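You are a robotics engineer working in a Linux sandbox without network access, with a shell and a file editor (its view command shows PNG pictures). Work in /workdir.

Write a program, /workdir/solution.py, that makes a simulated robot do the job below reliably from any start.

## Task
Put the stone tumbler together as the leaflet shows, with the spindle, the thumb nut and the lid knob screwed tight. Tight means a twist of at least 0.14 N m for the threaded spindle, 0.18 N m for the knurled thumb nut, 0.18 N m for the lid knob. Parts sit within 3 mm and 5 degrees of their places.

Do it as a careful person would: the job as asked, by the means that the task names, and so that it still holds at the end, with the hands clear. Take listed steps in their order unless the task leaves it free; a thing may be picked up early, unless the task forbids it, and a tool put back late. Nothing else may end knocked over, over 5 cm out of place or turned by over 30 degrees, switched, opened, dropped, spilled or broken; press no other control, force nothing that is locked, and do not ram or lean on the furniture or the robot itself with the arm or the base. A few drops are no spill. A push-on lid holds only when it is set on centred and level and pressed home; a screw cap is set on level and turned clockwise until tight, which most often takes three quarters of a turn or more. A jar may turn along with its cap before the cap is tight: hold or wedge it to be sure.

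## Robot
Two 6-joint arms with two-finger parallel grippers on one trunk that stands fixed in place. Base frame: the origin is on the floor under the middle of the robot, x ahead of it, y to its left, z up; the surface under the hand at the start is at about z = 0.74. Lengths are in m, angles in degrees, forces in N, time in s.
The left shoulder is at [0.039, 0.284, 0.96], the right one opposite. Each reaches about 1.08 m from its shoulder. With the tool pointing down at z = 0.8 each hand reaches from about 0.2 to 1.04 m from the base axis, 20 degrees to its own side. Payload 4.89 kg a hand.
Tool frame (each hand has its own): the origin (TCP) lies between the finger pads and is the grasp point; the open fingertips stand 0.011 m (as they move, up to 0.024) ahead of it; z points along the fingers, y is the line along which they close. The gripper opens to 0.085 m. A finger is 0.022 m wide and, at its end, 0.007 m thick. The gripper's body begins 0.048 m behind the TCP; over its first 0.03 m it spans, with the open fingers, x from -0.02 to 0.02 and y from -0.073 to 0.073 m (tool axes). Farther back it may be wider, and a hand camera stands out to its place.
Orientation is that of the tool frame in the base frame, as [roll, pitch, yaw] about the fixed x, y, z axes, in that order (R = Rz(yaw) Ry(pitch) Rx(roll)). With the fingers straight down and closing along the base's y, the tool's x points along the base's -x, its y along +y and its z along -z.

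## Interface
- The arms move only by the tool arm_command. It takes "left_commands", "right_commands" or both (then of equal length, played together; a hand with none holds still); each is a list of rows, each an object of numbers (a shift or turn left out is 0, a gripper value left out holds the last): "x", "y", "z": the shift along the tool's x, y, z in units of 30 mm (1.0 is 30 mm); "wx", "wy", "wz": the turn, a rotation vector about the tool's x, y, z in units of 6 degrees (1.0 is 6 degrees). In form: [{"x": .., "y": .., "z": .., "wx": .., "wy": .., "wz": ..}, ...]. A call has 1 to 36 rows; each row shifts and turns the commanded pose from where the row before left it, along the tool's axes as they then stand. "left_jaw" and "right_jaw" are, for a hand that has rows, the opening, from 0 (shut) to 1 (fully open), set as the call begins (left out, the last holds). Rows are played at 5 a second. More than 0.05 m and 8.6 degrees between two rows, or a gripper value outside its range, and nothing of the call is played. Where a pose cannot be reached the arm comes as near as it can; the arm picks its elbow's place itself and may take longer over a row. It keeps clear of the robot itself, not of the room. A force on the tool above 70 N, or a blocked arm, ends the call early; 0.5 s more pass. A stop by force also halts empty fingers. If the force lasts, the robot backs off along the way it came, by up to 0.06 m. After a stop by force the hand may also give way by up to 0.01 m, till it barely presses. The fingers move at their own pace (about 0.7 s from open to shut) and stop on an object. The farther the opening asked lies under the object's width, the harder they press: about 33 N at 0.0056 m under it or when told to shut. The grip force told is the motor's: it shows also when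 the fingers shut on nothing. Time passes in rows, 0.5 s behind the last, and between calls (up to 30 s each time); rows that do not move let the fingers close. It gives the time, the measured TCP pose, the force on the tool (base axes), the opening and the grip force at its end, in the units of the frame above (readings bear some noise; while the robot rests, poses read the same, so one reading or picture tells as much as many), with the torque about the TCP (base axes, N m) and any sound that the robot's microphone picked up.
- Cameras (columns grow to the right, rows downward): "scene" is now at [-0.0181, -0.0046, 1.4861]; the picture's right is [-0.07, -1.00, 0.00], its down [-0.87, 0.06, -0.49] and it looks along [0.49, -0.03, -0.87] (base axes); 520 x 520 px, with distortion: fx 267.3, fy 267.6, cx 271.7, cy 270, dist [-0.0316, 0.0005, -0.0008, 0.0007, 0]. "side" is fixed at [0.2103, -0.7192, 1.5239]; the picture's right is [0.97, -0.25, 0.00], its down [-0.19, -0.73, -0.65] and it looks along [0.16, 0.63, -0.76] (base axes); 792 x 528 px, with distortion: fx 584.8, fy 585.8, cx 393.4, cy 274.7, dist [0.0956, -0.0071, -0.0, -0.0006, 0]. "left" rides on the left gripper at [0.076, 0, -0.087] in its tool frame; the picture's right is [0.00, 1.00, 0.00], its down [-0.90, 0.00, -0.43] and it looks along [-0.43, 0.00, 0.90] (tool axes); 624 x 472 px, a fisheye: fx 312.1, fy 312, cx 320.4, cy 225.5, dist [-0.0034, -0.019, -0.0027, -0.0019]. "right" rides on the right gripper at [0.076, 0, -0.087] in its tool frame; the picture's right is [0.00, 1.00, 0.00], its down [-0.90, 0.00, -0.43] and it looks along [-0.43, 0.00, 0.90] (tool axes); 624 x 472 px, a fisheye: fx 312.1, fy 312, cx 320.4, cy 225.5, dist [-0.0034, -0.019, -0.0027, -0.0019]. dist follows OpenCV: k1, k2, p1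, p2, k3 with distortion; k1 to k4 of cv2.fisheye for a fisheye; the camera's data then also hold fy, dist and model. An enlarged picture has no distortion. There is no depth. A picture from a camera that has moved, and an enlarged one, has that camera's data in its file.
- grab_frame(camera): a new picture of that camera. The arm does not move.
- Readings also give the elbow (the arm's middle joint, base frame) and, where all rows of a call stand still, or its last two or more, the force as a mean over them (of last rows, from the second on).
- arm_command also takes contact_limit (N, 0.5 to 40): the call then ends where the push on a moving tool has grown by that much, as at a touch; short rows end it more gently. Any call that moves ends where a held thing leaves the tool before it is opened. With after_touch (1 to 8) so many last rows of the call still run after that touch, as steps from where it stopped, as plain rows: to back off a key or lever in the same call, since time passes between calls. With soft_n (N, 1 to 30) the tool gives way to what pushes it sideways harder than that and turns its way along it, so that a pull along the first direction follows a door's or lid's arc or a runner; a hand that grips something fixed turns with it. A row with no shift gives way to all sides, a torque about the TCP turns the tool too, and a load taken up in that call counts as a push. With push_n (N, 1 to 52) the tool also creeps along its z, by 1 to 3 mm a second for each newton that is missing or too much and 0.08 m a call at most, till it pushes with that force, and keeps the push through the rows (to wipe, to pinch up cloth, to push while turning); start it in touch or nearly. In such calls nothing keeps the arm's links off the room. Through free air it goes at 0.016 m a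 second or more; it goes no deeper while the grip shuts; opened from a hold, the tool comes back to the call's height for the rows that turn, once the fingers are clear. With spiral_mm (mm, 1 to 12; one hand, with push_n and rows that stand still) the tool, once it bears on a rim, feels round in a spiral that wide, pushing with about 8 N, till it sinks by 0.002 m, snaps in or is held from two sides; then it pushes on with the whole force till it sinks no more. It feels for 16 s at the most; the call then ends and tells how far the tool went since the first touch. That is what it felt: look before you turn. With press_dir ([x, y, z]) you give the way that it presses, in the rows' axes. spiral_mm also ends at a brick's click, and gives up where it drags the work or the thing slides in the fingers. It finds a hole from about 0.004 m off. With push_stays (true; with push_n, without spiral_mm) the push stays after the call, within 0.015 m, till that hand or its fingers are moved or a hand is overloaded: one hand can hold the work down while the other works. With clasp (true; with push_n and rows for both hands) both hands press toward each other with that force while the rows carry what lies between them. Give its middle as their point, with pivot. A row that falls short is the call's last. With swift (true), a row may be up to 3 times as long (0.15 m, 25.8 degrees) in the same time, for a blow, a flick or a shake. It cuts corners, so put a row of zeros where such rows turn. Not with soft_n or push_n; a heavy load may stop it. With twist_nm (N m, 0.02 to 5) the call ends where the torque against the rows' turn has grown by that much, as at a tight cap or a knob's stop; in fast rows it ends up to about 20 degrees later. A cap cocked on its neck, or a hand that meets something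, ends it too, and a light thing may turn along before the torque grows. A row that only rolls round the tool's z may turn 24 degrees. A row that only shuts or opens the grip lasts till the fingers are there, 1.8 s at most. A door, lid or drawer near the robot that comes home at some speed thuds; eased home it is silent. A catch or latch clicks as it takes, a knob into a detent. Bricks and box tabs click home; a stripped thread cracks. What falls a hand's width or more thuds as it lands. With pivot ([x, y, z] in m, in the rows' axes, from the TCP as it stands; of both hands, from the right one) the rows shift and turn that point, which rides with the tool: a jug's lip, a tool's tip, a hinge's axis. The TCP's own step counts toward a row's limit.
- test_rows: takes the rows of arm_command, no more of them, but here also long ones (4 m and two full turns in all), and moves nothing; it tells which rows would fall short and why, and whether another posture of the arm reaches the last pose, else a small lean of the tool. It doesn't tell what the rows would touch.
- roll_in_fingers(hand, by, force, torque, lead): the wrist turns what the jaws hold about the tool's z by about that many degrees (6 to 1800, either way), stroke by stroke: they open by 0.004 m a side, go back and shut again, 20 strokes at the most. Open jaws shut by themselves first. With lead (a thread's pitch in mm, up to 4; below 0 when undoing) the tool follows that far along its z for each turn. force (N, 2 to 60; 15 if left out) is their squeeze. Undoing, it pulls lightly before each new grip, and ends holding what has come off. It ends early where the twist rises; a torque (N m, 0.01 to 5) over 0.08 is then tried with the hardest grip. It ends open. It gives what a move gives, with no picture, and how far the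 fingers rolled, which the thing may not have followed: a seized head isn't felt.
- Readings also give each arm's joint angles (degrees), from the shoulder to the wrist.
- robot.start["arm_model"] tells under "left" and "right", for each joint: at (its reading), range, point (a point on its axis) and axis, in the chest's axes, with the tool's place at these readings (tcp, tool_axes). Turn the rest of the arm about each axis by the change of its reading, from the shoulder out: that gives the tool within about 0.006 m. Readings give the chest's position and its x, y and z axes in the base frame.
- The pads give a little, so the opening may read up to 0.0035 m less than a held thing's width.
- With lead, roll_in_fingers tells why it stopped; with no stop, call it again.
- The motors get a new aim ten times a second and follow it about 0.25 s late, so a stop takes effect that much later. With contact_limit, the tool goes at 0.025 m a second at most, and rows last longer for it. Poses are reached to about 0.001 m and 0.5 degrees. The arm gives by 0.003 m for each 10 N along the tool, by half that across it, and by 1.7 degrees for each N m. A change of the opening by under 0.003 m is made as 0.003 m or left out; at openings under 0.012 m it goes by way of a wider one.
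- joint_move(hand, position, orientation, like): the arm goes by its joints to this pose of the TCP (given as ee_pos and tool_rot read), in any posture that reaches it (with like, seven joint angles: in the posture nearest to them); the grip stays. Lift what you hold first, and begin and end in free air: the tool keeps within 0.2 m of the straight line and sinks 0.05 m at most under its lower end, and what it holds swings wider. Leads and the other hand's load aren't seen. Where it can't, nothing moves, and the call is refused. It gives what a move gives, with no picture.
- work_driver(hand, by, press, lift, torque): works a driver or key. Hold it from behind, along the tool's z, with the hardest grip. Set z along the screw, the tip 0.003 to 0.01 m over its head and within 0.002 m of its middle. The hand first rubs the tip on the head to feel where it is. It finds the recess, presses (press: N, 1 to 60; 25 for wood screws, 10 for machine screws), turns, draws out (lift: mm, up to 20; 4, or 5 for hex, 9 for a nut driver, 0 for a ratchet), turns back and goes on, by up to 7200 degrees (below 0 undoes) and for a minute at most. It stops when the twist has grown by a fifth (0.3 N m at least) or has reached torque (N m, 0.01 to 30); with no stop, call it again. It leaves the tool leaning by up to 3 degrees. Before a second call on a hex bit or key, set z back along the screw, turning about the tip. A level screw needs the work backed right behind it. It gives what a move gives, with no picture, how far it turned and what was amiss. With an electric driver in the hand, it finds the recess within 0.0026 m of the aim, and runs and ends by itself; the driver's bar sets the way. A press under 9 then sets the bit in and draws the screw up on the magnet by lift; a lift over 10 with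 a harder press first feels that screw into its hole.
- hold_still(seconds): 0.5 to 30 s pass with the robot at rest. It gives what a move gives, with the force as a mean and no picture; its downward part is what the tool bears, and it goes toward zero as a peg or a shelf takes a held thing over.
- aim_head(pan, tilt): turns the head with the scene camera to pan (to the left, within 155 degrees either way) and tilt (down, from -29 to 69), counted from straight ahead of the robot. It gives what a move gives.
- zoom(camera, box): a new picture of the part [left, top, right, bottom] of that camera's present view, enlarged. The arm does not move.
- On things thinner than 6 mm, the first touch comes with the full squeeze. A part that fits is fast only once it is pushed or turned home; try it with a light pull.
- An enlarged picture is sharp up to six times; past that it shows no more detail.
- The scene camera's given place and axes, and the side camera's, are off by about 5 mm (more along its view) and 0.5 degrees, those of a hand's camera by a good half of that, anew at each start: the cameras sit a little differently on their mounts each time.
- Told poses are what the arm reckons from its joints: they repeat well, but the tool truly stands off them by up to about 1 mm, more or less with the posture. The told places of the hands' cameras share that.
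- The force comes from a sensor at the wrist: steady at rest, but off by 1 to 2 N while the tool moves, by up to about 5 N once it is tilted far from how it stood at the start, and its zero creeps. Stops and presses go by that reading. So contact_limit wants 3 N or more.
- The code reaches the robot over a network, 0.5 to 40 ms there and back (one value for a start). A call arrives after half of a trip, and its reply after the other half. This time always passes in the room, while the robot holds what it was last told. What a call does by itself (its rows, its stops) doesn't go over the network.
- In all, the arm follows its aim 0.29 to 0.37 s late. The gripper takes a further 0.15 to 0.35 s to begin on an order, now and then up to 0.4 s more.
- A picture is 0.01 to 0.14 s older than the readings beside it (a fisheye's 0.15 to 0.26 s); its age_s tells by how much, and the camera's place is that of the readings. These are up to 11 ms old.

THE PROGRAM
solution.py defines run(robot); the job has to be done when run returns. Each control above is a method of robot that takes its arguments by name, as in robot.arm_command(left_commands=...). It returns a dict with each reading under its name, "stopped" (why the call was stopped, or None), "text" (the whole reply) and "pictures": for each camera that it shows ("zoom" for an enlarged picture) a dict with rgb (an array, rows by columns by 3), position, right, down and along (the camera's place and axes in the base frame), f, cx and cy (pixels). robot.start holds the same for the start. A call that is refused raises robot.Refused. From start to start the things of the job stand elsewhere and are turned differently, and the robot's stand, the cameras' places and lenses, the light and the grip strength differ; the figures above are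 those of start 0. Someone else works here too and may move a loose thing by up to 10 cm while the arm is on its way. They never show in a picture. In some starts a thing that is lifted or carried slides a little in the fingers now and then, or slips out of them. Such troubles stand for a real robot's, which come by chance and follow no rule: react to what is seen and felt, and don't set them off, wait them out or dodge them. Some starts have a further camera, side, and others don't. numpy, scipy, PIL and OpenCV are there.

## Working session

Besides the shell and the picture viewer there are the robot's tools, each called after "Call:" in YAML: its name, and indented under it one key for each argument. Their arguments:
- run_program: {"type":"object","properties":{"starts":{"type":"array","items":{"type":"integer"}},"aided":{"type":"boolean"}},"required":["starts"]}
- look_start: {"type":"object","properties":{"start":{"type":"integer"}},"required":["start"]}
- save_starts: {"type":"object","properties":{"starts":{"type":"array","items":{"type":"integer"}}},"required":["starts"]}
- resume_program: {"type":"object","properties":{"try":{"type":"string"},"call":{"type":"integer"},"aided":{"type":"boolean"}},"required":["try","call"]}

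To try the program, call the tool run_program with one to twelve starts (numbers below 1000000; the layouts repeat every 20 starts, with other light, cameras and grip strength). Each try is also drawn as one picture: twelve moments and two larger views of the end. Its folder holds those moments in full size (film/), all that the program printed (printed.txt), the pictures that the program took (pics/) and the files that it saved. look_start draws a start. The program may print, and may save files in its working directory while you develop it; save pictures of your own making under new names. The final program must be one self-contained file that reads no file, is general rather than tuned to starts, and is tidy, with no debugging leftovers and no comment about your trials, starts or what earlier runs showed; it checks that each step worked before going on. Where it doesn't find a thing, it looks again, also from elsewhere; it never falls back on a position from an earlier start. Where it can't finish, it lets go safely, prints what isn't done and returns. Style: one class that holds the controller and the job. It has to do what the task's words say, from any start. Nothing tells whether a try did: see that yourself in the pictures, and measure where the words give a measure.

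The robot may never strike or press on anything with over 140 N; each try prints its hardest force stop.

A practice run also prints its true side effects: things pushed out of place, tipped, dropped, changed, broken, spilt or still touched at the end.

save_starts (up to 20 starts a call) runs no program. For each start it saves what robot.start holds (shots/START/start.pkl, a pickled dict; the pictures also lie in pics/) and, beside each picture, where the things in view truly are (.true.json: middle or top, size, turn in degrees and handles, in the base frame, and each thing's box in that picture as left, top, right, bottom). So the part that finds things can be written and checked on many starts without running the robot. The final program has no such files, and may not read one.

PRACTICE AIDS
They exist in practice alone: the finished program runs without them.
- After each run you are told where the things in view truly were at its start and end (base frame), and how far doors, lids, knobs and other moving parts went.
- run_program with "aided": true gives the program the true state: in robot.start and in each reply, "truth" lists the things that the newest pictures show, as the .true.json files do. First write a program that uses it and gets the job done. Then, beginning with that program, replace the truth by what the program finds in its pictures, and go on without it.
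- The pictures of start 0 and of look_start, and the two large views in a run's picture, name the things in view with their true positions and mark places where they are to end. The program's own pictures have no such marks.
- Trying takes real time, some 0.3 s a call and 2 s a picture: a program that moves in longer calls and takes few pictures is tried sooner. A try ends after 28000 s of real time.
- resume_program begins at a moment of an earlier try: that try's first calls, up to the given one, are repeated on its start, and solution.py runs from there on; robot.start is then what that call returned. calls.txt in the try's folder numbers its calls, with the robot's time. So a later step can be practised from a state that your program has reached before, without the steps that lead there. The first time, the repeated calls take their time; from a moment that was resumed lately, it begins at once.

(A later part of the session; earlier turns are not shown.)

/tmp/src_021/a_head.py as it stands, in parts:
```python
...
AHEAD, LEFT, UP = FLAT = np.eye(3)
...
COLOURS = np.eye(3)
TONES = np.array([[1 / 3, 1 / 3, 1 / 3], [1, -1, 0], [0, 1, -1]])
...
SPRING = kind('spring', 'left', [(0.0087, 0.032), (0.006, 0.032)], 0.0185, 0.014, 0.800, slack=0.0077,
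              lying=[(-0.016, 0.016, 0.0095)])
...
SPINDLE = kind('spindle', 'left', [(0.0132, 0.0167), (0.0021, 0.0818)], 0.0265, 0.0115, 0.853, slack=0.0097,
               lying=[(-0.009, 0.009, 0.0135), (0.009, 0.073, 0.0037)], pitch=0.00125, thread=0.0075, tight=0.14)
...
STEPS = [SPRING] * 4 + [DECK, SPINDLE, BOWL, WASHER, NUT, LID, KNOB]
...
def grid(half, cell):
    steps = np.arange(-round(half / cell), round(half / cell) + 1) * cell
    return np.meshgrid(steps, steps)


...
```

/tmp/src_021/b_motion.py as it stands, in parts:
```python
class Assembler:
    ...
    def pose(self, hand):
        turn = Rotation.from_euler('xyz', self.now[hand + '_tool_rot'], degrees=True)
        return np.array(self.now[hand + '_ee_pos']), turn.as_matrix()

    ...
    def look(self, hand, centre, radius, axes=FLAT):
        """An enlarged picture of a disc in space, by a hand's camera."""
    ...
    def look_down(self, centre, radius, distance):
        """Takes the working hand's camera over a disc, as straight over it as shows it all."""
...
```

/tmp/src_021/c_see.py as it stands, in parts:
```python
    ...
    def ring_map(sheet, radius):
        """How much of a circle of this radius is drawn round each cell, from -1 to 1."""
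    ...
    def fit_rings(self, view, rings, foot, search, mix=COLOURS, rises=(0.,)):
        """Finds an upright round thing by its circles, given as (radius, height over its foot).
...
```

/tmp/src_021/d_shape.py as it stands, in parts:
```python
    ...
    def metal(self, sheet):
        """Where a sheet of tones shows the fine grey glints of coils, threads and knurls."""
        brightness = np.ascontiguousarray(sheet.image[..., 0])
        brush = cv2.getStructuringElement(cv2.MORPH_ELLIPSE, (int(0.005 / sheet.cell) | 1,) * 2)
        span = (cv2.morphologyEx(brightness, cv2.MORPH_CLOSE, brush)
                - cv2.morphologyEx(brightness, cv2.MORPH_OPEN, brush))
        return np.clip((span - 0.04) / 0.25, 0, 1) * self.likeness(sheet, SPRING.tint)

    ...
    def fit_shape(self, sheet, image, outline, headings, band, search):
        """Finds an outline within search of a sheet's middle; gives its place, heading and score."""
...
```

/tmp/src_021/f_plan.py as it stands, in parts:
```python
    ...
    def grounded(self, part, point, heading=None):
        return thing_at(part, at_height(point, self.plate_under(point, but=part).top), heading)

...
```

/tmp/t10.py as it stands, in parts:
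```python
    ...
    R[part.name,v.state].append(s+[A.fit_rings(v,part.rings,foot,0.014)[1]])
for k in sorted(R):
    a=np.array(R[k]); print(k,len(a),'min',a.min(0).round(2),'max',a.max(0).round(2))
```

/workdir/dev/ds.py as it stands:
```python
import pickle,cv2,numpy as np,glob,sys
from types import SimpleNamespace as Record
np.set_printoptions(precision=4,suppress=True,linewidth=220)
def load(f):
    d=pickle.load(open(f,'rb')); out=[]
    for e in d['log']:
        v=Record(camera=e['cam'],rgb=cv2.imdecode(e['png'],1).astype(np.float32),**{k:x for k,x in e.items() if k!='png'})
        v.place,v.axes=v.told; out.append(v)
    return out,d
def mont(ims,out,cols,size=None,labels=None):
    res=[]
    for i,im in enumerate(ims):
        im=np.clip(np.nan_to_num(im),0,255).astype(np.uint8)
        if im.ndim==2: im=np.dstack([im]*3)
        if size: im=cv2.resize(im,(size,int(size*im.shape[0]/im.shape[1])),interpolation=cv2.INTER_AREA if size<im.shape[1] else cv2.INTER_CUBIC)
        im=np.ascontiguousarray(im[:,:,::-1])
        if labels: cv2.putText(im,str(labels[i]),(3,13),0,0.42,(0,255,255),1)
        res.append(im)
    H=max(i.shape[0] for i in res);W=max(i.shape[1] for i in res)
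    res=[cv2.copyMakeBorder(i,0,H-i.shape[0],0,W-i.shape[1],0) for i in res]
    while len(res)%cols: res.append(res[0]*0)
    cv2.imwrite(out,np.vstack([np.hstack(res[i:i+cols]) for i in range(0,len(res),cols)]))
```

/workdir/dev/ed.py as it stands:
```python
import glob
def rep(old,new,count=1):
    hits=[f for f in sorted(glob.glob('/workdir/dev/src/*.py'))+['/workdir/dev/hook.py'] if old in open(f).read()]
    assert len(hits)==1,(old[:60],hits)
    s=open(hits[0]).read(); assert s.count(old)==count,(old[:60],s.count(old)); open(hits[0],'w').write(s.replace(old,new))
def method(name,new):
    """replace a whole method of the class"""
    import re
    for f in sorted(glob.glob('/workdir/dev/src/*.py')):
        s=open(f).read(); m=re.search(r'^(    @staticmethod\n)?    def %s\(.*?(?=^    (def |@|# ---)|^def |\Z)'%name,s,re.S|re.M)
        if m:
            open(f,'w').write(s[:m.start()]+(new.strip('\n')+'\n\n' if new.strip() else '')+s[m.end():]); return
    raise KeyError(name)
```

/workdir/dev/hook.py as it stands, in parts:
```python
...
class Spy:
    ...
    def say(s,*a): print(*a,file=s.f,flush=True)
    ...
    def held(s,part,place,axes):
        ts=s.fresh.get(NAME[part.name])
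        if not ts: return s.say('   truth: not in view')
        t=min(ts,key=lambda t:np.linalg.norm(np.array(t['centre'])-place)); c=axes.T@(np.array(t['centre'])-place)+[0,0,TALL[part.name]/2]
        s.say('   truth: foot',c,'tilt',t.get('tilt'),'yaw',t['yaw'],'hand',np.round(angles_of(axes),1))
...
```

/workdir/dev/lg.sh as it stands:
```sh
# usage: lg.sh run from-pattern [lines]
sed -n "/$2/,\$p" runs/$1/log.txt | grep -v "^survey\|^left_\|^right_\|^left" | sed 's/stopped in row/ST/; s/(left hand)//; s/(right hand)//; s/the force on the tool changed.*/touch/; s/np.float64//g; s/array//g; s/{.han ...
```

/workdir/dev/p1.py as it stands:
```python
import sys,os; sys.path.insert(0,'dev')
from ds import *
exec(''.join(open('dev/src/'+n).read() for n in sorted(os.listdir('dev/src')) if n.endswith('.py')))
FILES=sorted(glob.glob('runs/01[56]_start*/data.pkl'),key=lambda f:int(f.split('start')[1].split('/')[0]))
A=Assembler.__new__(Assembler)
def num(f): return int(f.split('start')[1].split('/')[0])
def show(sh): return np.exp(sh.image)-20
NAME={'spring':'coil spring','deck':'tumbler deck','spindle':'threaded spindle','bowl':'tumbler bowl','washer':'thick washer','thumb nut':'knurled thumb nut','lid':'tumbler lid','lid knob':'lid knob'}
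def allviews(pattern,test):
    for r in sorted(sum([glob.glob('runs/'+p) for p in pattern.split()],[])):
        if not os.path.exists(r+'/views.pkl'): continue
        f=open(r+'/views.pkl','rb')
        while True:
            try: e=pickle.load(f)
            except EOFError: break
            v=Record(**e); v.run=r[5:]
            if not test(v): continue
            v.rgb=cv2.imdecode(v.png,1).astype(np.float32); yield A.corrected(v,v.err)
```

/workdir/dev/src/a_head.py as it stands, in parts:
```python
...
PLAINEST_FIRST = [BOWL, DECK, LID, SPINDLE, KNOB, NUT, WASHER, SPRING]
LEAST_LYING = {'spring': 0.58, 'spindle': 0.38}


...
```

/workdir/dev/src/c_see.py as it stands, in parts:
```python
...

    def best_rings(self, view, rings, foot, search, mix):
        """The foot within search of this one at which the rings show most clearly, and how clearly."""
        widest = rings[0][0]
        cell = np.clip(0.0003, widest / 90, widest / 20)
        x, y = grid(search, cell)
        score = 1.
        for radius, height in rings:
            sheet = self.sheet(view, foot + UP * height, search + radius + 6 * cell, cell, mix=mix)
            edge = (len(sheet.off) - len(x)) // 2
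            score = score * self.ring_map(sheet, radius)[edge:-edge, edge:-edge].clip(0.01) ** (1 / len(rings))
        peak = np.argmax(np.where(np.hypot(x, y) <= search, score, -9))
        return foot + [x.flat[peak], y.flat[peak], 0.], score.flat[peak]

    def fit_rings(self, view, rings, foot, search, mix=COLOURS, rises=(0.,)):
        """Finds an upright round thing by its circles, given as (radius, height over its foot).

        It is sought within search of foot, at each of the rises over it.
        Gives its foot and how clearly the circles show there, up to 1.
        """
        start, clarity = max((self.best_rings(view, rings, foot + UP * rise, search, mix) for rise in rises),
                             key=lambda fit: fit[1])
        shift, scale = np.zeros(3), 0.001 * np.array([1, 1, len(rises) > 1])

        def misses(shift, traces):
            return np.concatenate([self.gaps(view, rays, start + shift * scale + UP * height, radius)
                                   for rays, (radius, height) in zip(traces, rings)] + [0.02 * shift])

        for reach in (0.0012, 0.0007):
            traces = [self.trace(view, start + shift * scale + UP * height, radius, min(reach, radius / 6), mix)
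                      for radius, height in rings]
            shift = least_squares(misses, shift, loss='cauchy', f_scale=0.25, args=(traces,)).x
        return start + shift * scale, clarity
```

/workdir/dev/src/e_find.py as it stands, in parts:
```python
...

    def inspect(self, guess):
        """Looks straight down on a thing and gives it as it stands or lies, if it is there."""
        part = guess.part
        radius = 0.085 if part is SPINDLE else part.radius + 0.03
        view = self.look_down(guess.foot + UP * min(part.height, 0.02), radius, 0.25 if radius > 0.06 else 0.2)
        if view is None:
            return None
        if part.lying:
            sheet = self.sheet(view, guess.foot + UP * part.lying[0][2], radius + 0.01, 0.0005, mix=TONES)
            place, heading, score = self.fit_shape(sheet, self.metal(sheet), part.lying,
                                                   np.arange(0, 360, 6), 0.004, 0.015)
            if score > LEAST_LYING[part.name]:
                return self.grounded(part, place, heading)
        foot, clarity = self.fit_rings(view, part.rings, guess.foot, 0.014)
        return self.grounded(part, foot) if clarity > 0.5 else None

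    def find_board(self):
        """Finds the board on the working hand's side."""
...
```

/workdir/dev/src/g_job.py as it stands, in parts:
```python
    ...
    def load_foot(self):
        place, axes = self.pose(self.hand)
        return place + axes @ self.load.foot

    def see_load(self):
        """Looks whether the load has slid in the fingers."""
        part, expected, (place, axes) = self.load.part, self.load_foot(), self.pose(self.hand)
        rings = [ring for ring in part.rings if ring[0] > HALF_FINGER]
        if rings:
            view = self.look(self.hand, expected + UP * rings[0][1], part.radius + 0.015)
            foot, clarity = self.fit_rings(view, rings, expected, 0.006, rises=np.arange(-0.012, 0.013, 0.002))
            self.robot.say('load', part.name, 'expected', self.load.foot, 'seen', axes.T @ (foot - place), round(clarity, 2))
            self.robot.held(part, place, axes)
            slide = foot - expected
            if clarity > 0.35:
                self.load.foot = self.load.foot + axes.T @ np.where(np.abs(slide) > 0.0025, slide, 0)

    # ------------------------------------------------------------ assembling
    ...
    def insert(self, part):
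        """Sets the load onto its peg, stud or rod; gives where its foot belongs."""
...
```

```bash
cd /workdir; sed -i "s/    return n\[v.run,part.name,v.state\].*/    return part is SPRING and v.state!='stand' and n[v.run,part.name,v.state]<=2/; s/^for k in sorted(R):/    print(v.run,v.n,v.state,np.round(R[part.name,v.state][-1],2),which(v)[0].round(3),which(v)[2]['tilt'])\nfor k in sorted(R):/" /tmp/t10.py; python /tmp/t10.py
```

```text
018_start1 35 lying [0.82 0.83 0.8  0.31] 0.004 90
018_start1 68 lying [0.36 0.33 0.31 0.97] 0.002 180
018_start14 35 lying [0.76 0.78 0.77 0.32] 0.006 90
018_start14 50 lying [0.29 0.27 0.24 0.96] 0.003 180
020_start2 35 lying [0.7  0.69 0.67 0.24] 0.003 90
020_start2 112 lying [0.34 0.33 0.31 0.96] 0.001 180
021_start1 41 lying [0.81 0.83 0.8  0.3 ] 0.001 90
021_start1 85 lying [0.36 0.33 0.31 0.97] 0.001 180
021_start14 41 lying [0.76 0.78 0.76 0.29] 0.001 90
021_start14 115 lying [0.29 0.27 0.24 0.96] 0.004 180
021_start2 41 lying [0.71 0.7  0.68 0.25] 0.004 90
021_start2 56 lying [0.59 0.66 0.69 0.23] 0.001 90
022_start17 69 lying [0.48 0.55 0.58 0.28] 0.001 90
022_start17 91 lying [0.48 0.55 0.58 0.25] 0.0 90
022_start8 109 lying [0.57 0.64 0.67 0.24] 0.002 90
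022_start8 115 lying [0.57 0.65 0.68 0.27] 0.005 90
('spring', 'lying') 16 min [0.29 0.27 0.24 0.23] max [0.82 0.83 0.8  0.97]
```

```bash
cd /workdir; python - <<'E'
import sys; sys.path.insert(0,'dev')
from ed import *
method('inspect','''
    def inspect(self, guess):
        """Looks straight down on a thing and gives it as it stands or lies, if it is there."""
        part = guess.part
        radius = 0.085 if part is SPINDLE else part.radius + 0.03
        view = self.look_down(guess.foot + UP * min(part.height, 0.02), radius, 0.25 if radius > 0.06 else 0.2)
        if view is None:
            return None
        foot, clarity = self.fit_rings(view, part.rings, guess.foot, 0.014)
        if part.lying and clarity < 0.65:
            sheet = self.sheet(view, guess.foot + UP * part.lying[0][2], radius + 0.01, 0.0005, mix=TONES)
            place, heading, score = self.fit_shape(sheet, self.metal(sheet), part.lying,
                                                   np.arange(0, 360, 6), 0.004, 0.015)
            if score > 0.33:
                return self.grounded(part, place, heading)
        return self.grounded(part, foot) if clarity > 0.5 else None
''')
rep("LEAST_LYING = {'spring': 0.58, 'spindle': 0.38}\n","")
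method('see_load','''
    def see_load(self):
        """Looks whether the load has slid in the fingers."""
        part, expected, (place, axes) = self.load.part, self.load_foot(), self.pose(self.hand)
        rings = [ring for ring in part.rings if ring[0] > 0.005]
        view = self.look(self.hand, expected + UP * rings[0][1], part.radius + 0.015)
        foot, clarity = self.fit_rings(view, rings, expected, 0.006, rises=np.arange(-0.014, 0.013, 0.002))
        self.robot.say('load', part.name, 'expected', self.load.foot, 'seen', axes.T @ (foot - place), round(clarity, 2))
        self.robot.held(part, place, axes)
        slide = foot - expected
        if clarity > 0.35 and part is not SPRING:
            self.load.foot = self.load.foot + axes.T @ np.where(np.abs(slide) > 0.0025, slide, 0)
''')
E
for r in runs/022*; do echo $r $(grep "^shows" $r/log.txt | awk '$2!="spring" && $2!="deck" && $2!="spindle" && $2!="bowl" && $2!="washer" {printf "%s:%s/%s ", ($3=="knob")?"knob":substr($2,1,3), $(NF-1), $NF}') $(grep twists $r/log.txt | awk '{printf "[%s %s]", $2*1000, $NF}'); done; python - <<'E'
import glob,re,numpy as np
for r in sorted(glob.glob('/workdir/runs/022*')):
    L=open(r+'/log.txt').read().split('\n'); out=[]
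    for i,l in enumerate(L):
        m=re.match(r'load ([a-z ]+) expected \[(.*?)\] seen \[(.*?)\] ([\d.]+)',l)
        if m:
            e,s=[np.array(x.split(),float)*1000 for x in(m[2],m[3])]
            t=re.search(r'foot \[(.*?)\] tilt (\S+)',L[i+1]); tt=np.array(t[1].split(),float)*1000 if t else s+99
            if m[1] in('thumb nut','lid','lid knob') or abs(s-e).max()>3: out.append('%s c%s s-e%s t-s%s t%s'%(m[1][-4:],m[4],np.round(s-e).astype(int),np.round(tt-s).astype(int),t and t[2]))
        m=re.match(r'short by (\S+)',l)
        if m and out: out.append('<%.1f>'%(float(m[1])*1000))
    print(r[18:],' '.join(out))
E
```

```text
runs/022_start16 thu:0.93/0.02 thu:0.75/0.71 thu:0.67/0.86 lid:0.73/0.03 lid:0.92/0.75 lid:0.92/0.74 knob:0.42/0.01 knob:0.91/0.83 knob:0.94/0.76 [0.1 0.23][-0.4 0.27][-0.1 0.26]
runs/022_start17
runs/022_start18 thu:0.83/0.02 thu:0.75/0.7 thu:0.65/0.86 lid:0.71/0.03 lid:0.92/0.67 lid:0.92/0.68 knob:0.36/0.0 knob:0.95/0.8 knob:0.95/0.73 [0.1 0.225][-0.4 0.285][0 0.29]
runs/022_start19 thu:0.79/0.01 thu:0.73/0.72 thu:0.78/0.73 lid:0.76/0.01 lid:0.91/0.62 lid:0.9/0.64 knob:0.37/0.0 knob:0.96/0.83 knob:0.96/0.79 [0.1 0.23][-0.4 0.27][-0.1 0.07][-0.1 0.265]
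runs/022_start26 thu:0.89/0.02 thu:0.75/0.74 thu:0.59/0.86 lid:0.73/0.04 lid:0.93/0.71 lid:0.94/0.73 knob:0.44/0.01 knob:0.94/0.8 knob:0.94/0.68 [0.1 0.225][-0.4 0.26][0 0.29]
runs/022_start3 thu:0.82/0.02 thu:0.74/0.73 thu:0.58/0.88 lid:0.72/0.03 lid:0.94/0.75 lid:0.93/0.76 knob:0.39/0.01 knob:0.94/0.85 knob:0.94/0.8 [0 0.25][-0.6 0.26][-0.3 0.28]
runs/022_start32 thu:0.88/0.01 thu:0.68/0.72 thu:0.68/0.87 lid:0.68/0.03 lid:0.93/0.64 lid:0.93/0.63 knob:0.37/0.0 knob:0.93/0.83 knob:0.94/0.77 [0.1 0.25][-0.4 0.265][-0.1 0.04][-0.1 0.275]
runs/022_start4 thu:0.86/0.02 thu:0.77/0.73 thu:0.68/0.87 lid:0.69/0.03 lid:0.91/0.79 lid:0.93/0.76 knob:0.43/0.01 knob:0.92/0.84 knob:0.94/0.78 [-0.1 0.23][-0.6 0.285][0 0.265]
runs/022_start7 thu:0.83/0.01 thu:0.73/0.68 thu:0.59/0.84 lid:0.68/0.04 lid:0.91/0.44 lid:0.91/0.48 knob:0.39/0.0 knob:0.95/0.81 knob:0.95/0.73 [0.1 0.23][-0.5 0.27][0 0.285]
runs/022_start8
start16  nut c0.69 s-e[-1  0  0] t-s[ 2  0 -1] t0 <7.0> lid c0.63 s-e[0 0 0] t-s[0 1 0] t0 <-0.1> knob c0.86 s-e[-1  0  1] t-s[0 0 0] t0 <2.9>
start17 
start18  nut c0.72 s-e[0 0 1] t-s[ 0  1 -1] t0 <7.3> lid c0.64 s-e[0 0 0] t-s[0 1 0] t0 <-0.1> knob c0.89 s-e[0 0 0] t-s[ 1  1 -1] t0 knob c0.88 s-e[-1 -1  0] t-s[1 1 0] t0 <11.5> <3.0>
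start19  nut c0.69 s-e[-1  0  0] t-s[ 1  0 -1] t0 <7.1> lid c0.62 s-e[0 0 0] t-s[ 0 -1  0] t0 <0.1> knob c0.86 s-e[0 0 0] t-s[0 0 1] t0 <2.9>
start26  nut c0.66 s-e[-1  0  0] t-s[1 0 0] t0 <7.4> lid c0.64 s-e[0 0 0] t-s[1 0 0] t0 <-0.2> knob c0.84 s-e[-1  0  0] t-s[1 0 0] t0 <3.1>
start3  nut c0.72 s-e[-1  0  1] t-s[1 1 0] t0  nut c0.59 s-e[-4  0  3] t-s[ 4  0 -3] t6 <7.9> lid c0.68 s-e[0 0 0] t-s[0 0 0] t0 <0.1> knob c0.87 s-e[0 0 1] t-s[1 0 0] t0 <2.7>
start32  nut c0.7 s-e[0 0 0] t-s[0 0 0] t0 <7.3> lid c0.61 s-e[-1  0  0] t-s[0 0 0] t0 <-0.1> knob c0.82 s-e[0 0 0] t-s[1 0 0] t0 <2.9>
start4  nut c0.66 s-e[0 0 0] t-s[ 0  0 -1] t0 <6.8> lid c0.61 s-e[0 0 0] t-s[0 0 0] t1 <-0.1> knob c0.82 s-e[0 0 0] t-s[1 0 0] t0 <3.0>
start7  nut c0.7 s-e[0 0 0] t-s[0 0 0] t0 <6.9> lid c0.66 s-e[0 0 0] t-s[0 0 0] t0 <0.0> knob c0.84 s-e[0 0 0] t-s[0 0 0] t0 <3.1>
start8 
```

```bash
cd /workdir; for p in spring deck spindle bowl washer; do echo $p $(grep -h "^shows $p" runs/022*/log.txt | awk '$(NF-1)>0.5{print $NF}' | sort -n | sed -n '1p;2p;$p' | tr '\n' ' '); done; sh dev/lg.sh 022_start3 "=== install thumb" 42 | tail -n +10; sh dev/lg.sh 022_start18 "=== install bowl" 40
```

```text
spring 0.8 0.82 0.99
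deck 0.82 0.89 0.99
spindle 0.88 0.89 0.97
bowl 0.58 0.59 0.63
washer 0.61 0.64 0.92
#309 t632 r n2 [ 0.6039 -0.3537 0.7756] [-0. 0. -0.] F [0.7, 0.1, 1.0] Mz 0.0 w 0.0281 
#310 t637 r n22 [ 0.6424 -0.0394 0.9829] [0. 0. 0.] F [0.8, -0.6, -0.1] Mz 0.0 w 0.0281 
sight thumb nut [ 0.5649 -0.0414 0.8828] 0.97
sight thumb nut [ 0.5645 -0.0409 0.853 ] 0.66
load thumb nut expected [-0.0003 -0. 0.0266] seen [-0.0014 -0.0003 0.0272] 0.72
 truth: foot [-0.0006 0.0003 0.0269] tilt 0 yaw -45.0 hand [0.1 0.2 0.1]
#313 t639 r n6 [ 0.5648 -0.0406 0.9707] [-0. -0. -0.] F [0.6, -0.4, -0.2] Mz 0.0 w 0.0281 
#314 t642 r n19 [ 0.5651 -0.0406 0.9299] [-0. -0. -0.] F [0.3, -0.2, 0.2] Mz -0.02 w 0.0281 {'cl': 5} ST 14 : touch
load thumb nut expected [-0.0003 0. 0.0266] seen [-0.0038 -0.0003 0.03 ] 0.59
 truth: foot [ 0.0002 -0.0003 0.0269] tilt 6 yaw -45.0 hand [-0. -0.3 -0.3]
short by 0.0079
#316 t648 r n12 [ 0.5644 -0.0407 0.9255] [-120. -0. 0.] F [0.2, -0.6, 3.8] Mz 0.03 w 0.0281 {'push_n': 4, 'twist_nm': 0.1} 
#317 t649 r n2 [ 0.5646 -0.0407 0.9242] [-120. -0. 0.] F [0.8, -0.3, 0.6] Mz 0.0 w 0.0394 
#318 t651 r n3 [ 0.5646 -0.0408 0.9189] [-120. -0. 0.] F [0.8, -0.1, 0.4] Mz 0.0 w 0.0394 
#319 t654 r n13 [ 0.565 -0.041 0.9189] [120. 0. -0.] F [0.2, -0.1, 0.5] Mz -0.01 w 0.0394 
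#320 t655 r n3 [ 0.565 -0.041 0.9189] [120. 0. -0.] F [0.2, -0.3, 0.5] Mz 0.0 w 0.0394 
#321 t657 r n2 [ 0.5643 -0.0411 0.9179] [120. 0. -0.] F [0.1, 0.2, 0.5] Mz 0.03 w 0.0273 
#322 t665 r n32 [ 0.5644 -0.0412 0.9176] [-120. -0. 0.] F [0.5, 0.2, -0.8] Mz 0.0 w 0.0269 {'twist_nm': 0.08} 
#323 t667 r n2 [ 0.5644 -0.0412 0.9181] [-120. -0. 0.] F [0.5, -0.3, 0.1] Mz 0.01 w 0.0386 
#324 t668 r n3 [ 0.5644 -0.041 0.9202] [-120. -0. 0.] F [0.4, -0.5, 0.0] Mz -0.01 w 0.0386 
#325 t672 r n12 [ 0.5647 -0.0408 0.9201] [120. 0. -0.] F [0.1, -0.6, 0.4] Mz -0.01 w 0.0386 
#326 t673 r n3 [ 0.5646 -0.0407 0.9191] [120. -0. -0.] F [0.4, -0.6, 0.4] Mz 0.0 w 0.0386 
#327 t675 r n2 [ 0.5645 -0.0408 0.9192] [120. -0. -0.] F [-0.1, -0.9, 0.4] Mz -0.02 w 0.0269 
#328 t683 r n32 [ 0.5644 -0.0408 0.9184] [-120. 0. -0.] F [1.0, -0.2, 0.4] Mz -0.01 w 0.0261 {'twist_nm': 0.08} 
#329 t685 r n2 [ 0.5644 -0.0406 0.9185] [-120. -0. 0.] F [1.0, -0.4, 0.5] Mz 0.0 w 0.0386 
#330 t686 r n3 [ 0.5644 -0.0407 0.92 ] [-120. -0. 0.] F [0.7, -0.1, 0.1] Mz -0.01 w 0.0386 
#331 t689 r n12 [ 0.5642 -0.0408 0.9199] [120. -0. -0.] F [0.6, -0.2, 0.1] Mz 0.01 w 0.0386 
#332 t691 r n3 [ 0.5653 -0.0409 0.9192] [120. -0. 0.] F [0.5, -0.2, 0.5] Mz 0.0 w 0.0386 
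#333 t692 r n2 [ 0.5652 -0.041 0.9192] [120. -0. 0.] F [-0.3, -0.7, 0.6] Mz -0.02 w 0.0277 
#334 t703 r n32 [ 0.5647 -0.0408 0.9184] [-120. 0. 0.] F [0.3, 0.1, -0.8] Mz 0.01 w 0.0277 {'twist_nm': 0.08} 
#335 t706 r n2 [ 0.5646 -0.0409 0.9185] [-120. 0. 0.] F [0.8, 0.2, 0.5] Mz 0.02 w 0.0398 
#336 t707 r n3 [ 0.5645 -0.0407 0.9195] [-120. -0. -0.] F [0.9, 0.2, 0.1] Mz -0.01 w 0.0398 
#337 t710 r n12 [ 0.5645 -0.0408 0.9199] [120. -0. 0.] F [0.8, -0.1, 0.6] Mz -0.03 w 0.0398 
=== install bowl call 244 t 505.1
#245 t510 l n20 [0.4812 0.3908 1.1001] [-0. -0. -0.] F [-0.5, 0.0, -0.4] Mz 0.01 w 0.0848 
#247 t512 r n8 [ 0.4962 -0.2202 1.1138] [0. 0. 0.] F [-0.5, 0.5, -0.8] Mz 0.0 w 0.0851 
#250 t516 r n10 [ 0.5038 -0.1793 0.9336] [0. 0. 0.] F [-0.8, 1.1, -0.7] Mz 0.01 w 0.0851 
inspect bowl (([ 0.4493, -0.1806, 0.749 ]), None) truth ([0.449, -0.18, 0.783], 0)
grip fit yaw 0 tilt 0 room 0.0352
#253 t520 r n13 [ 0.4486 -0.2462 0.8637] [-0. -0. 0.] F [-0.7, 0.8, -0.3] Mz 0.02 w 0.0213 
#254 t524 r n15 [ 0.4496 -0.246 0.8223] [-0. -0. 0.] F [-0.6, 1.2, -0.1] Mz 0.02 w 0.0213 {'cl': 5} 
#255 t525 r n2 [ 0.4495 -0.246 0.8226] [-0. 0. 0.] F [-0.9, 0.8, 1.0] Mz 0.03 w 0.0053 
#256 t527 r n21 [ 0.449 -0.2462 0.9479] [-0. -0. 0.] F [-0.9, 0.8, -0.8] Mz 0.01 w 0.0 ST 5 : the held thing left the tool; the commanded pose is now the 
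TROUBLE the bowl left the fingers
=== install bowl call 256 t 526.9
#258 t530 r n14 [0.4778 0.0131 1.0342] [-0. -0. -0.] F [-0.7, 0.5, -0.6] Mz -0.01 w 0.0851 
shows bowl [ 3.0053 2.5101 -1.5157] 0.35 0.0
#261 t534 r n9 [0.4193 0.0125 1.2007] [0. 0. 0.] F [-0.8, 0.7, -0.3] Mz 0.01 w 0.0851 
#264 t538 r n12 [ 0.496 -0.2205 1.1138] [ 0. -0. 0.] F [-0.9, 1.2, -0.2] Mz 0.01 w 0.0851 
#267 t542 r n10 [ 0.506 -0.1826 0.934 ] [ 0. 0. -0.] F [-0.8, 1.1, 0.2] Mz 0.02 w 0.0851 
inspect bowl (([ 0.4503, -0.1836, 0.749 ]), None) truth ([0.45, -0.183, 0.783], 0)
grip fit yaw 0 tilt 0 room 0.0352
#270 t546 r n13 [ 0.4502 -0.2495 0.864 ] [-0. -0. -0.] F [-0.8, 1.1, -0.6] Mz 0.01 w 0.0213 
#271 t550 r n15 [ 0.4501 -0.2491 0.8223] [-0. -0. -0.] F [-0.8, 1.1, -0.7] Mz 0.01 w 0.0213 {'cl': 5} 
#272 t552 r n2 [ 0.4501 -0.2491 0.8226] [-0. 0. -0.] F [-0.8, 1.4, 0.3] Mz 0.01 w 0.0053 
#273 t556 r n21 [0.5236 0.0124 1.0308] [0. 0. 0.] F [-1.6, 0.7, -1.9] Mz 0.0 w 0.0053 
sight bowl [0.4473 0.0105 0.853 ] 0.93
sight bowl [0.4473 0.0105 0.853 ] 0.54
load bowl expected [0.0003 0.0637 0.0737] seen [-0.0017 0.0643 0.0755] 0.73
 truth: foot [-0.0006 0.0645 0.0755] tilt 1 yaw 89.0 hand [0.2 0.2 0. ]
#276 t559 r n7 [ 0.4469 -0.0536 1.0192] [ 0. -0. -0.] F [-0.7, 0.7, -1.7] Mz 0.03 w 0.0053 
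#277 t566 r n36 [ 0.448 -0.0535 0.9104] [ 0. 1. -0.] F [-1.0, 1.1, -0.5] Mz 0.03 w 0.0053 {'cl': 5} ST 34 : touch
short by 0.0005
#278 t568 r n2 [ 0.4477 -0.0534 0.9105] [-0. -0. -0.] F [-1.4, 1.2, 0.1] Mz 0.03 w 0.0207 
#279 t569 r n6 [ 0.4472 -0.0533 0.9449] [-0. -0. -0.] F [-1.3, 1.0, -0.3] Mz -0.01 w 0.0207 
#281 t572 r n9 [0.5172 0.0134 1.0619] [-0. -0. 0.] F [-1.1, 1.2, -0.6] Mz -0.01 w 0.0851 
shows bowl [0.5359 1.4672 1.1336] 0.97 0.58
=== install washer call 282 t 571.8
#284 t575 r n11 [ 0.4962 -0.2197 1.114 ] [-0. 0. 0.] F [-1.1, 1.5, -0.1] Mz 0.02 w 0.0851 
#287 t580 r n15 [ 0.4577 -0.3587 0.8636] [-0. -0. 0.] F [-0.8, 0.7, -0.3] Mz 0.03 w 0.0851 
inspect washer (([ 0.3798, -0.3636, 0.74 ]), None) truth ([0.38, -0.363, 0.744], 0)
grip fit yaw -90 tilt 0 room 0.0066
#290 t588 r n34 [ 0.3799 -0.3636 0.8123] [-90. -0. 0.] F [-1.1, 1.0, -0.1] Mz 0.03 w 0.0465 
```

```bash
cd /workdir; cat > dev/slides.py <<'E'
import glob,re,sys,numpy as np
for r in sorted(sum([glob.glob('/workdir/runs/'+p+'*') for p in sys.argv[1:]],[])):
    L=open(r+'/log.txt').read().split('\n')
    for i,l in enumerate(L):
        m=re.match(r'load ([a-z ]+) expected \[(.*?)\] seen \[(.*?)\] ([\d.]+)',l)
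        if m:
            e,s=[np.array(x.split(),float)*1000 for x in(m[2],m[3])]
            t=re.search(r'foot \[(.*?)\] tilt (\S+)',L[i+1]); tt=np.array(t[1].split(),float)*1000 if t else e
            if abs(tt-e).max()>2.5 or abs(s-tt).max()>2.5: print(r[14:],m[1],'c',m[4],'truth-e',np.round(tt-e,1),'seen-e',np.round(s-e,1),'tilt',t and t[2])
E
python dev/slides.py 018 020 021 022
```

```text
018_start1 spring c 0.71 truth-e [ 0.   0.6 -0.5] seen-e [ 3.1  0.3 -3. ] tilt 180
018_start1 spring c 0.57 truth-e [ 0.6  0.2 -0.6] seen-e [ 5.5 -0.5 -4.8] tilt 0
018_start14 spring c 0.56 truth-e [1.7 0.4 0.2] seen-e [ 4.2  0.3 -2.8] tilt 180
018_start3 spring c 0.6 truth-e [ 0.9  0.1 -0.4] seen-e [ 5.7  0.7 -4. ] tilt 0
018_start3 spring c 0.53 truth-e [-0.9 -0.2  0.1] seen-e [ 4.6  0.4 -4.1] tilt 0
018_start3 spring c 0.58 truth-e [-1.  -0.5 -0.3] seen-e [ 3.6  0.1 -3.7] tilt 0
018_start4 spring c 0.56 truth-e [ 0.3 -0.4 -0.3] seen-e [ 3.4  0.5 -3.8] tilt 1
020_start0 spring c 0.73 truth-e [-0.6  0.1 -0.7] seen-e [0.1 0.4 1.9] tilt 1
020_start0 spring c 0.59 truth-e [ 1.2  0.2 -0.7] seen-e [ 7.2  0.4 -5.1] tilt 1
020_start0 thumb nut c 0.78 truth-e [ 0.5 -0.4  5.8] seen-e [0.2 0.1 5. ] tilt 1
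020_start2 spring c 0.57 truth-e [0.8 0.1 0.1] seen-e [ 4.1 -0.4 -3.7] tilt 0
020_start3 spring c 0.58 truth-e [-0.9  0.1 -0.8] seen-e [ 4.1  0.4 -4.5] tilt 0
020_start3 spring c 0.57 truth-e [-0.5  0.2  0.5] seen-e [ 4.7  0.2 -4.9] tilt 0
020_start3 bowl c 0.88 truth-e [0.5 0.4 2.9] seen-e [1.4 0.3 1.8] tilt 2
020_start4 spring c 0.68 truth-e [ 0.3 -0.3  0.4] seen-e [ 3.1 -0.3 -3.1] tilt 0
020_start4 spring c 0.54 truth-e [-0.2  0.1  0. ] seen-e [ 4.   0.  -4.7] tilt 0
020_start6 washer c 0.77 truth-e [ 0.1  0.3 -7.1] seen-e [ 1.2  0.  -8.6] tilt 0
020_start6 lid knob c 0.82 truth-e [-0.1  0.4  4.4] seen-e [-1.5  0.6  5.2] tilt 0
020_start8 spring c 0.54 truth-e [-0.3  0.5 -0.1] seen-e [ 4.7 -0.1 -3.7] tilt 0
020_start8 spring c 0.57 truth-e [-0.5  0.4 -0.4] seen-e [ 2.7 -0.1 -3.7] tilt 1
020_start8 spring c 0.64 truth-e [ 0.3 -0.1 -0.3] seen-e [ 3.3 -0.5 -2.3] tilt 0
021_start12 bowl c 0.72 truth-e [-0.7  0.4  4.6] seen-e [-1.3  1.5  5.9] tilt 2
022_start3 thumb nut c 0.59 truth-e [ 0.5 -0.3  0.3] seen-e [-3.5 -0.3  3.4] tilt 6
```

```bash
cd /workdir; python - <<'E'
import sys; sys.path.insert(0,'dev')
from ed import *
method('best_rings','''
    def best_rings(self, view, rings, foot, search, mix=COLOURS, rises=(0.,)):
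        """Seeks an upright round thing by its circles, given as (radius, height over its foot).

        It is sought within search of foot, at each of the rises over it.
        Gives its foot to the nearest cell and how clearly the circles show there, up to 1.
        """
        widest = rings[0][0]
        cell = np.clip(0.0003, widest / 90, widest / 20)
        x, y = grid(search, cell)
        best = foot, 0.
        for rise in rises:
            score = np.hypot(x, y) <= search
            for radius, height in rings:
                sheet = self.sheet(view, foot + UP * (rise + height), search + radius + 6 * cell, cell, mix=mix)
                edge = (len(sheet.off) - len(x)) // 2
                score = score * self.ring_map(sheet, radius)[edge:-edge, edge:-edge].clip(0.01) ** (1 / len(rings))
            peak = np.argmax(score)
            if score.flat[peak] > best[1]:
                best = foot + [x.flat[peak], y.flat[peak], rise], score.flat[peak]
        return best
''')
rep('''        """Finds an upright round thing by its circles, given as (radius, height over its foot).

        It is sought within search of foot, at each of the rises over it.
        Gives its foot and how clearly the circles show there, up to 1.
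        """
        start, clarity = max((self.best_rings(view, rings, foot + UP * rise, search, mix) for rise in rises),
                             key=lambda fit: fit[1])
''','''        """As best_rings, with the foot then fitted closely to the circles' edges."""
        start, clarity = self.best_rings(view, rings, foot, search, mix, rises)
''')
E
cat > /tmp/t11.py <<'E'
exec(open('dev/p1.py').read())
import collections
TALL={'spring':.032,'deck':.044,'spindle':.082,'bowl':.069,'washer':.009,'thumb nut':.012,'lid':.016,'lid knob':.021}
R=collections.defaultdict(list)
for v in allviews('018* 020* 021_start1* 022*', lambda v: v.tag=='see_load'):
    part=next(p for p in STEPS if p.name==v.part); place,axes=v.tool[v.cam]
    ts=v.truth.get(NAME[part.name])
    if not ts: continue
    e=place+axes@v.load
    t=min(ts,key=lambda t:np.linalg.norm(np.array(t['centre'])-place)); tf=np.array(t['centre'])-UP*TALL[part.name]/2
    rings=[r for r in part.rings if r[0]>0.005]
    out=[]
    for search in (0.001,0.002):
        f,c=A.best_rings(v,rings,e,search,rises=np.arange(-0.016,0.0121,0.001)); out+=[(f[2]-tf[2])*1000,c]
    R[part.name].append(out)
    if abs(out[0])>2.5 or abs(tf[2]-e[2])>0.0025: print(v.run,v.n,part.name,'slide %.1f'%((tf[2]-e[2])*1000),np.round(out,2))
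for k in sorted(R):
    a=np.array(R[k]); print(k,len(a),'min',a.min(0).round(2),'mean',a.mean(0).round(2),'max',a.max(0).round(2))
E
time python /tmp/t11.py
```

```text
018_start1 59 spring slide 0.1 [-4.1   0.69 -4.1   0.69]
018_start1 76 spring slide 0.5 [-2.5   0.65 -1.5   0.66]
018_start1 93 spring slide 0.6 [-5.6   0.65 -6.6   0.65]
018_start1 120 spring slide 0.1 [-4.1   0.62 -6.1   0.62]
018_start14 58 spring slide -0.2 [-3.8   0.68 -2.8   0.69]
018_start14 75 spring slide -1.3 [-2.7   0.68 -4.7   0.69]
018_start14 109 spring slide -0.1 [-3.9   0.69 -3.9   0.69]
018_start3 43 spring slide 0.7 [-4.7   0.66 -4.7   0.66]
018_start3 60 spring slide 0.4 [-4.4   0.66 -3.4   0.67]
018_start3 77 spring slide -0.1 [-4.9   0.63 -4.9   0.63]
018_start3 94 spring slide 0.3 [-4.3   0.62 -6.3   0.63]
018_start4 43 spring slide -0.1 [-2.9   0.68 -2.9   0.68]
020_start0 43 spring slide 0.7 [-3.7   0.61 -5.7   0.63]
020_start0 63 spring slide 0.7 [-5.7   0.69 -5.7   0.69]
020_start0 337 thumb nut slide -5.8 [-0.2   0.79 -1.2   0.81]
020_start2 60 spring slide 0.6 [-2.6   0.66 -3.6   0.67]
020_start2 120 spring slide 0.5 [-3.5   0.65 -2.5   0.67]
020_start3 43 spring slide 0.7 [-3.7   0.65 -3.7   0.65]
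020_start3 63 spring slide 0.7 [-2.7   0.66 -2.7   0.66]
020_start3 83 spring slide 0.8 [-5.8   0.63 -5.8   0.63]
020_start3 256 bowl slide -3.0 [-0.04  0.7  -1.04  0.72]
020_start5 63 spring slide -0.3 [-5.7   0.57 -2.7   0.6 ]
020_start6 327 washer slide 7.1 [-0.1   0.74 -0.1   0.74]
020_start6 454 lid knob slide -4.4 [ 0.4   0.8  -0.6   0.82]
020_start7 43 spring slide -0.1 [-3.9   0.64 -3.9   0.64]
020_start7 63 spring slide -0.4 [-3.6   0.59 -6.6   0.6 ]
020_start8 43 spring slide 0.1 [-4.1   0.66 -4.1   0.66]
020_start8 63 spring slide 0.7 [-3.7   0.64 -1.7   0.66]
020_start8 103 spring slide 0.3 [-6.3   0.6  -7.3   0.61]
021_start12 379 bowl slide -4.6 [-0.44  0.7  -1.44  0.71]
bowl 28 min [-0.96  0.61 -1.44  0.64] mean [ 0.04  0.68 -0.5   0.7 ] max [1.24 0.73 0.49 0.74]
deck 25 min [-1.5   0.53 -1.5   0.54] mean [-0.78  0.58 -0.82  0.58] max [0.4  0.62 0.4  0.62]
lid 14 min [-1.    0.62 -1.3   0.62] mean [-0.45  0.65 -0.66  0.65] max [0.3  0.7  0.2  0.71]
lid knob 15 min [-0.5   0.76 -0.6   0.76] mean [0.23 0.83 0.17 0.83] max [1.1  0.89 1.1  0.89]
spindle 25 min [-0.    0.42 -1.    0.44] mean [0.88 0.51 0.28 0.52] max [2.4 0.6 1.6 0.6]
spring 48 min [-6.3   0.57 -7.3   0.58] mean [-2.92  0.65 -2.85  0.65] max [0.   0.73 0.71 0.73]
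thumb nut 16 min [-1.6   0.45 -2.6   0.47] mean [-0.42  0.71 -1.29  0.72] max [1.3  0.84 0.3  0.84]
washer 22 min [-1.6   0.58 -1.6   0.59] mean [-0.36  0.69 -0.59  0.7 ] max [1.   0.76 1.3  0.76]
real	1m50.056s
user	1m49.888s
sys	0m0.131s
```

```bash
cd /workdir; cat > /tmp/t12.py <<'E'
exec(open('dev/p1.py').read())
V=[]
for v in allviews('020_start[0138]', lambda v: v.tag=='see_load' and v.part=='spring' and v.done in(0,3)):
    place,axes=v.tool[v.cam]; e=place+axes@v.load
    print(v.run,v.n,np.array([A.best_rings(v,SPRING.rings,e+UP*r,0.001)[1] for r in np.arange(-0.008,0.0081,0.001)]).round(2)); V.append(v.rgb)
mont(V[:4],'my/v.png',4,300)
E
python /tmp/t12.py | sed 's/0\././g'
```

```text
020_start0 43 [.51 .51 .55 .56 .61 .61 .61 .59 .55 .48 .45 .43 .37 .21 .16 .16 .1 ]
020_start0 103 [.53 .52 .55 .64 .64 .63 .65 .63 .54 .47 .48 .44 .3  .19 .18 .13 .09]
020_start3 43 [.5  .55 .54 .61 .64 .65 .63 .61 .48 .48 .47 .37 .29 .19 .07 .1  .12]
020_start3 103 [.54 .51 .56 .61 .59 .59 .61 .62 .51 .48 .48 .47 .33 .18 .19 .18 .1 ]
020_start8 43 [.54 .53 .58 .66 .66 .65 .65 .56 .44 .46 .46 .34 .2  .2  .17 .06 .04]
020_start8 103 [.46 .54 .6  .59 .58 .56 .57 .54 .55 .54 .42 .33 .29 .14 .05 .06 .05]
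```

View /workdir/my/v.png

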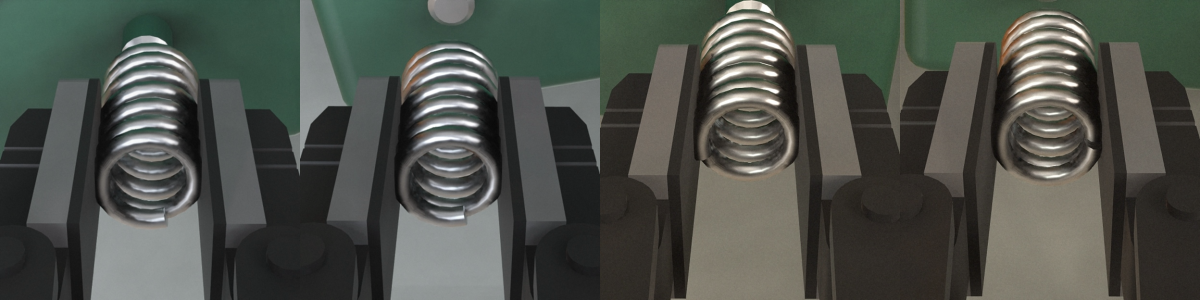

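```bash
cd /workdir; grep -h -B1 -A1 "spiral_mm" runs/0{18,20,21,22}*/log.txt | awk '/^short/{s=$3} /spiral_mm/{i=index($0,"spiral_mm"); z=$0; getline n; print s, substr(z,i+14,110), "->", (n ~ /^short/ ? n : substr(n,1,25))}' | sed 's/stopped in row 2//; s/the comm.*->/->/' | cut -c1-170; grep -h "spiral" runs/022_start16/calls.txt | head -3 | cut -c1-600
```

```text
0.025373188733067487    -> spiral time_s: 552.5
0.018798983187217955   (right hand): it sank and bears again, or is held from two sides; the com  -> spiral time_s: 588.4
0.0592715430055063    -> spiral time_s: 510.3
0.0261   (right hand): it sank and bears again, or is held from two sides; the com  -> #283 t557 r n3 [ 0.3923 -
0.0126    -> #340 t684 r n30 [ 0.4657 
0.0199    -> #279 t579 r n3 [ 0.5637 -
0.0202    -> #284 t605 r n3 [0.6114 0.
0.0075    -> #457 t957 r n29 [0.5716 0
0.011    -> #304 t609 r n5 [ 0.4331 -
0.0258    -> #332 t622 r n3 [ 0.4749 -
0.0085   (left hand): it sank and bears again, or is held from two sides; -> #79 t143 l n3 [ 0.4411 -0
0.0228    -> #384 t739 r n3 [ 0.4791 -
0.0256    -> #341 t658 r n3 [0.4421 0.
0.0258    -> #325 t632 r n3 [ 0.4932 -
0.0097   (left hand): it sank and bears again, or is held from two sides; -> #102 t188 l n7 [ 0.6096 -
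0.0095   (left hand): it sank and bears again, or is held from two sides; -> TROUBLE the spring would 
0.0133   (left hand): it sank and bears again, or is held from two sides; -> #133 t252 l n7 [ 0.6093 -
0.013    -> TROUBLE the spring would 
0.025    -> #311 t678 r n3 [ 0.5016 -
0.0115    -> #443 t920 r n4 [0.451  0.
```

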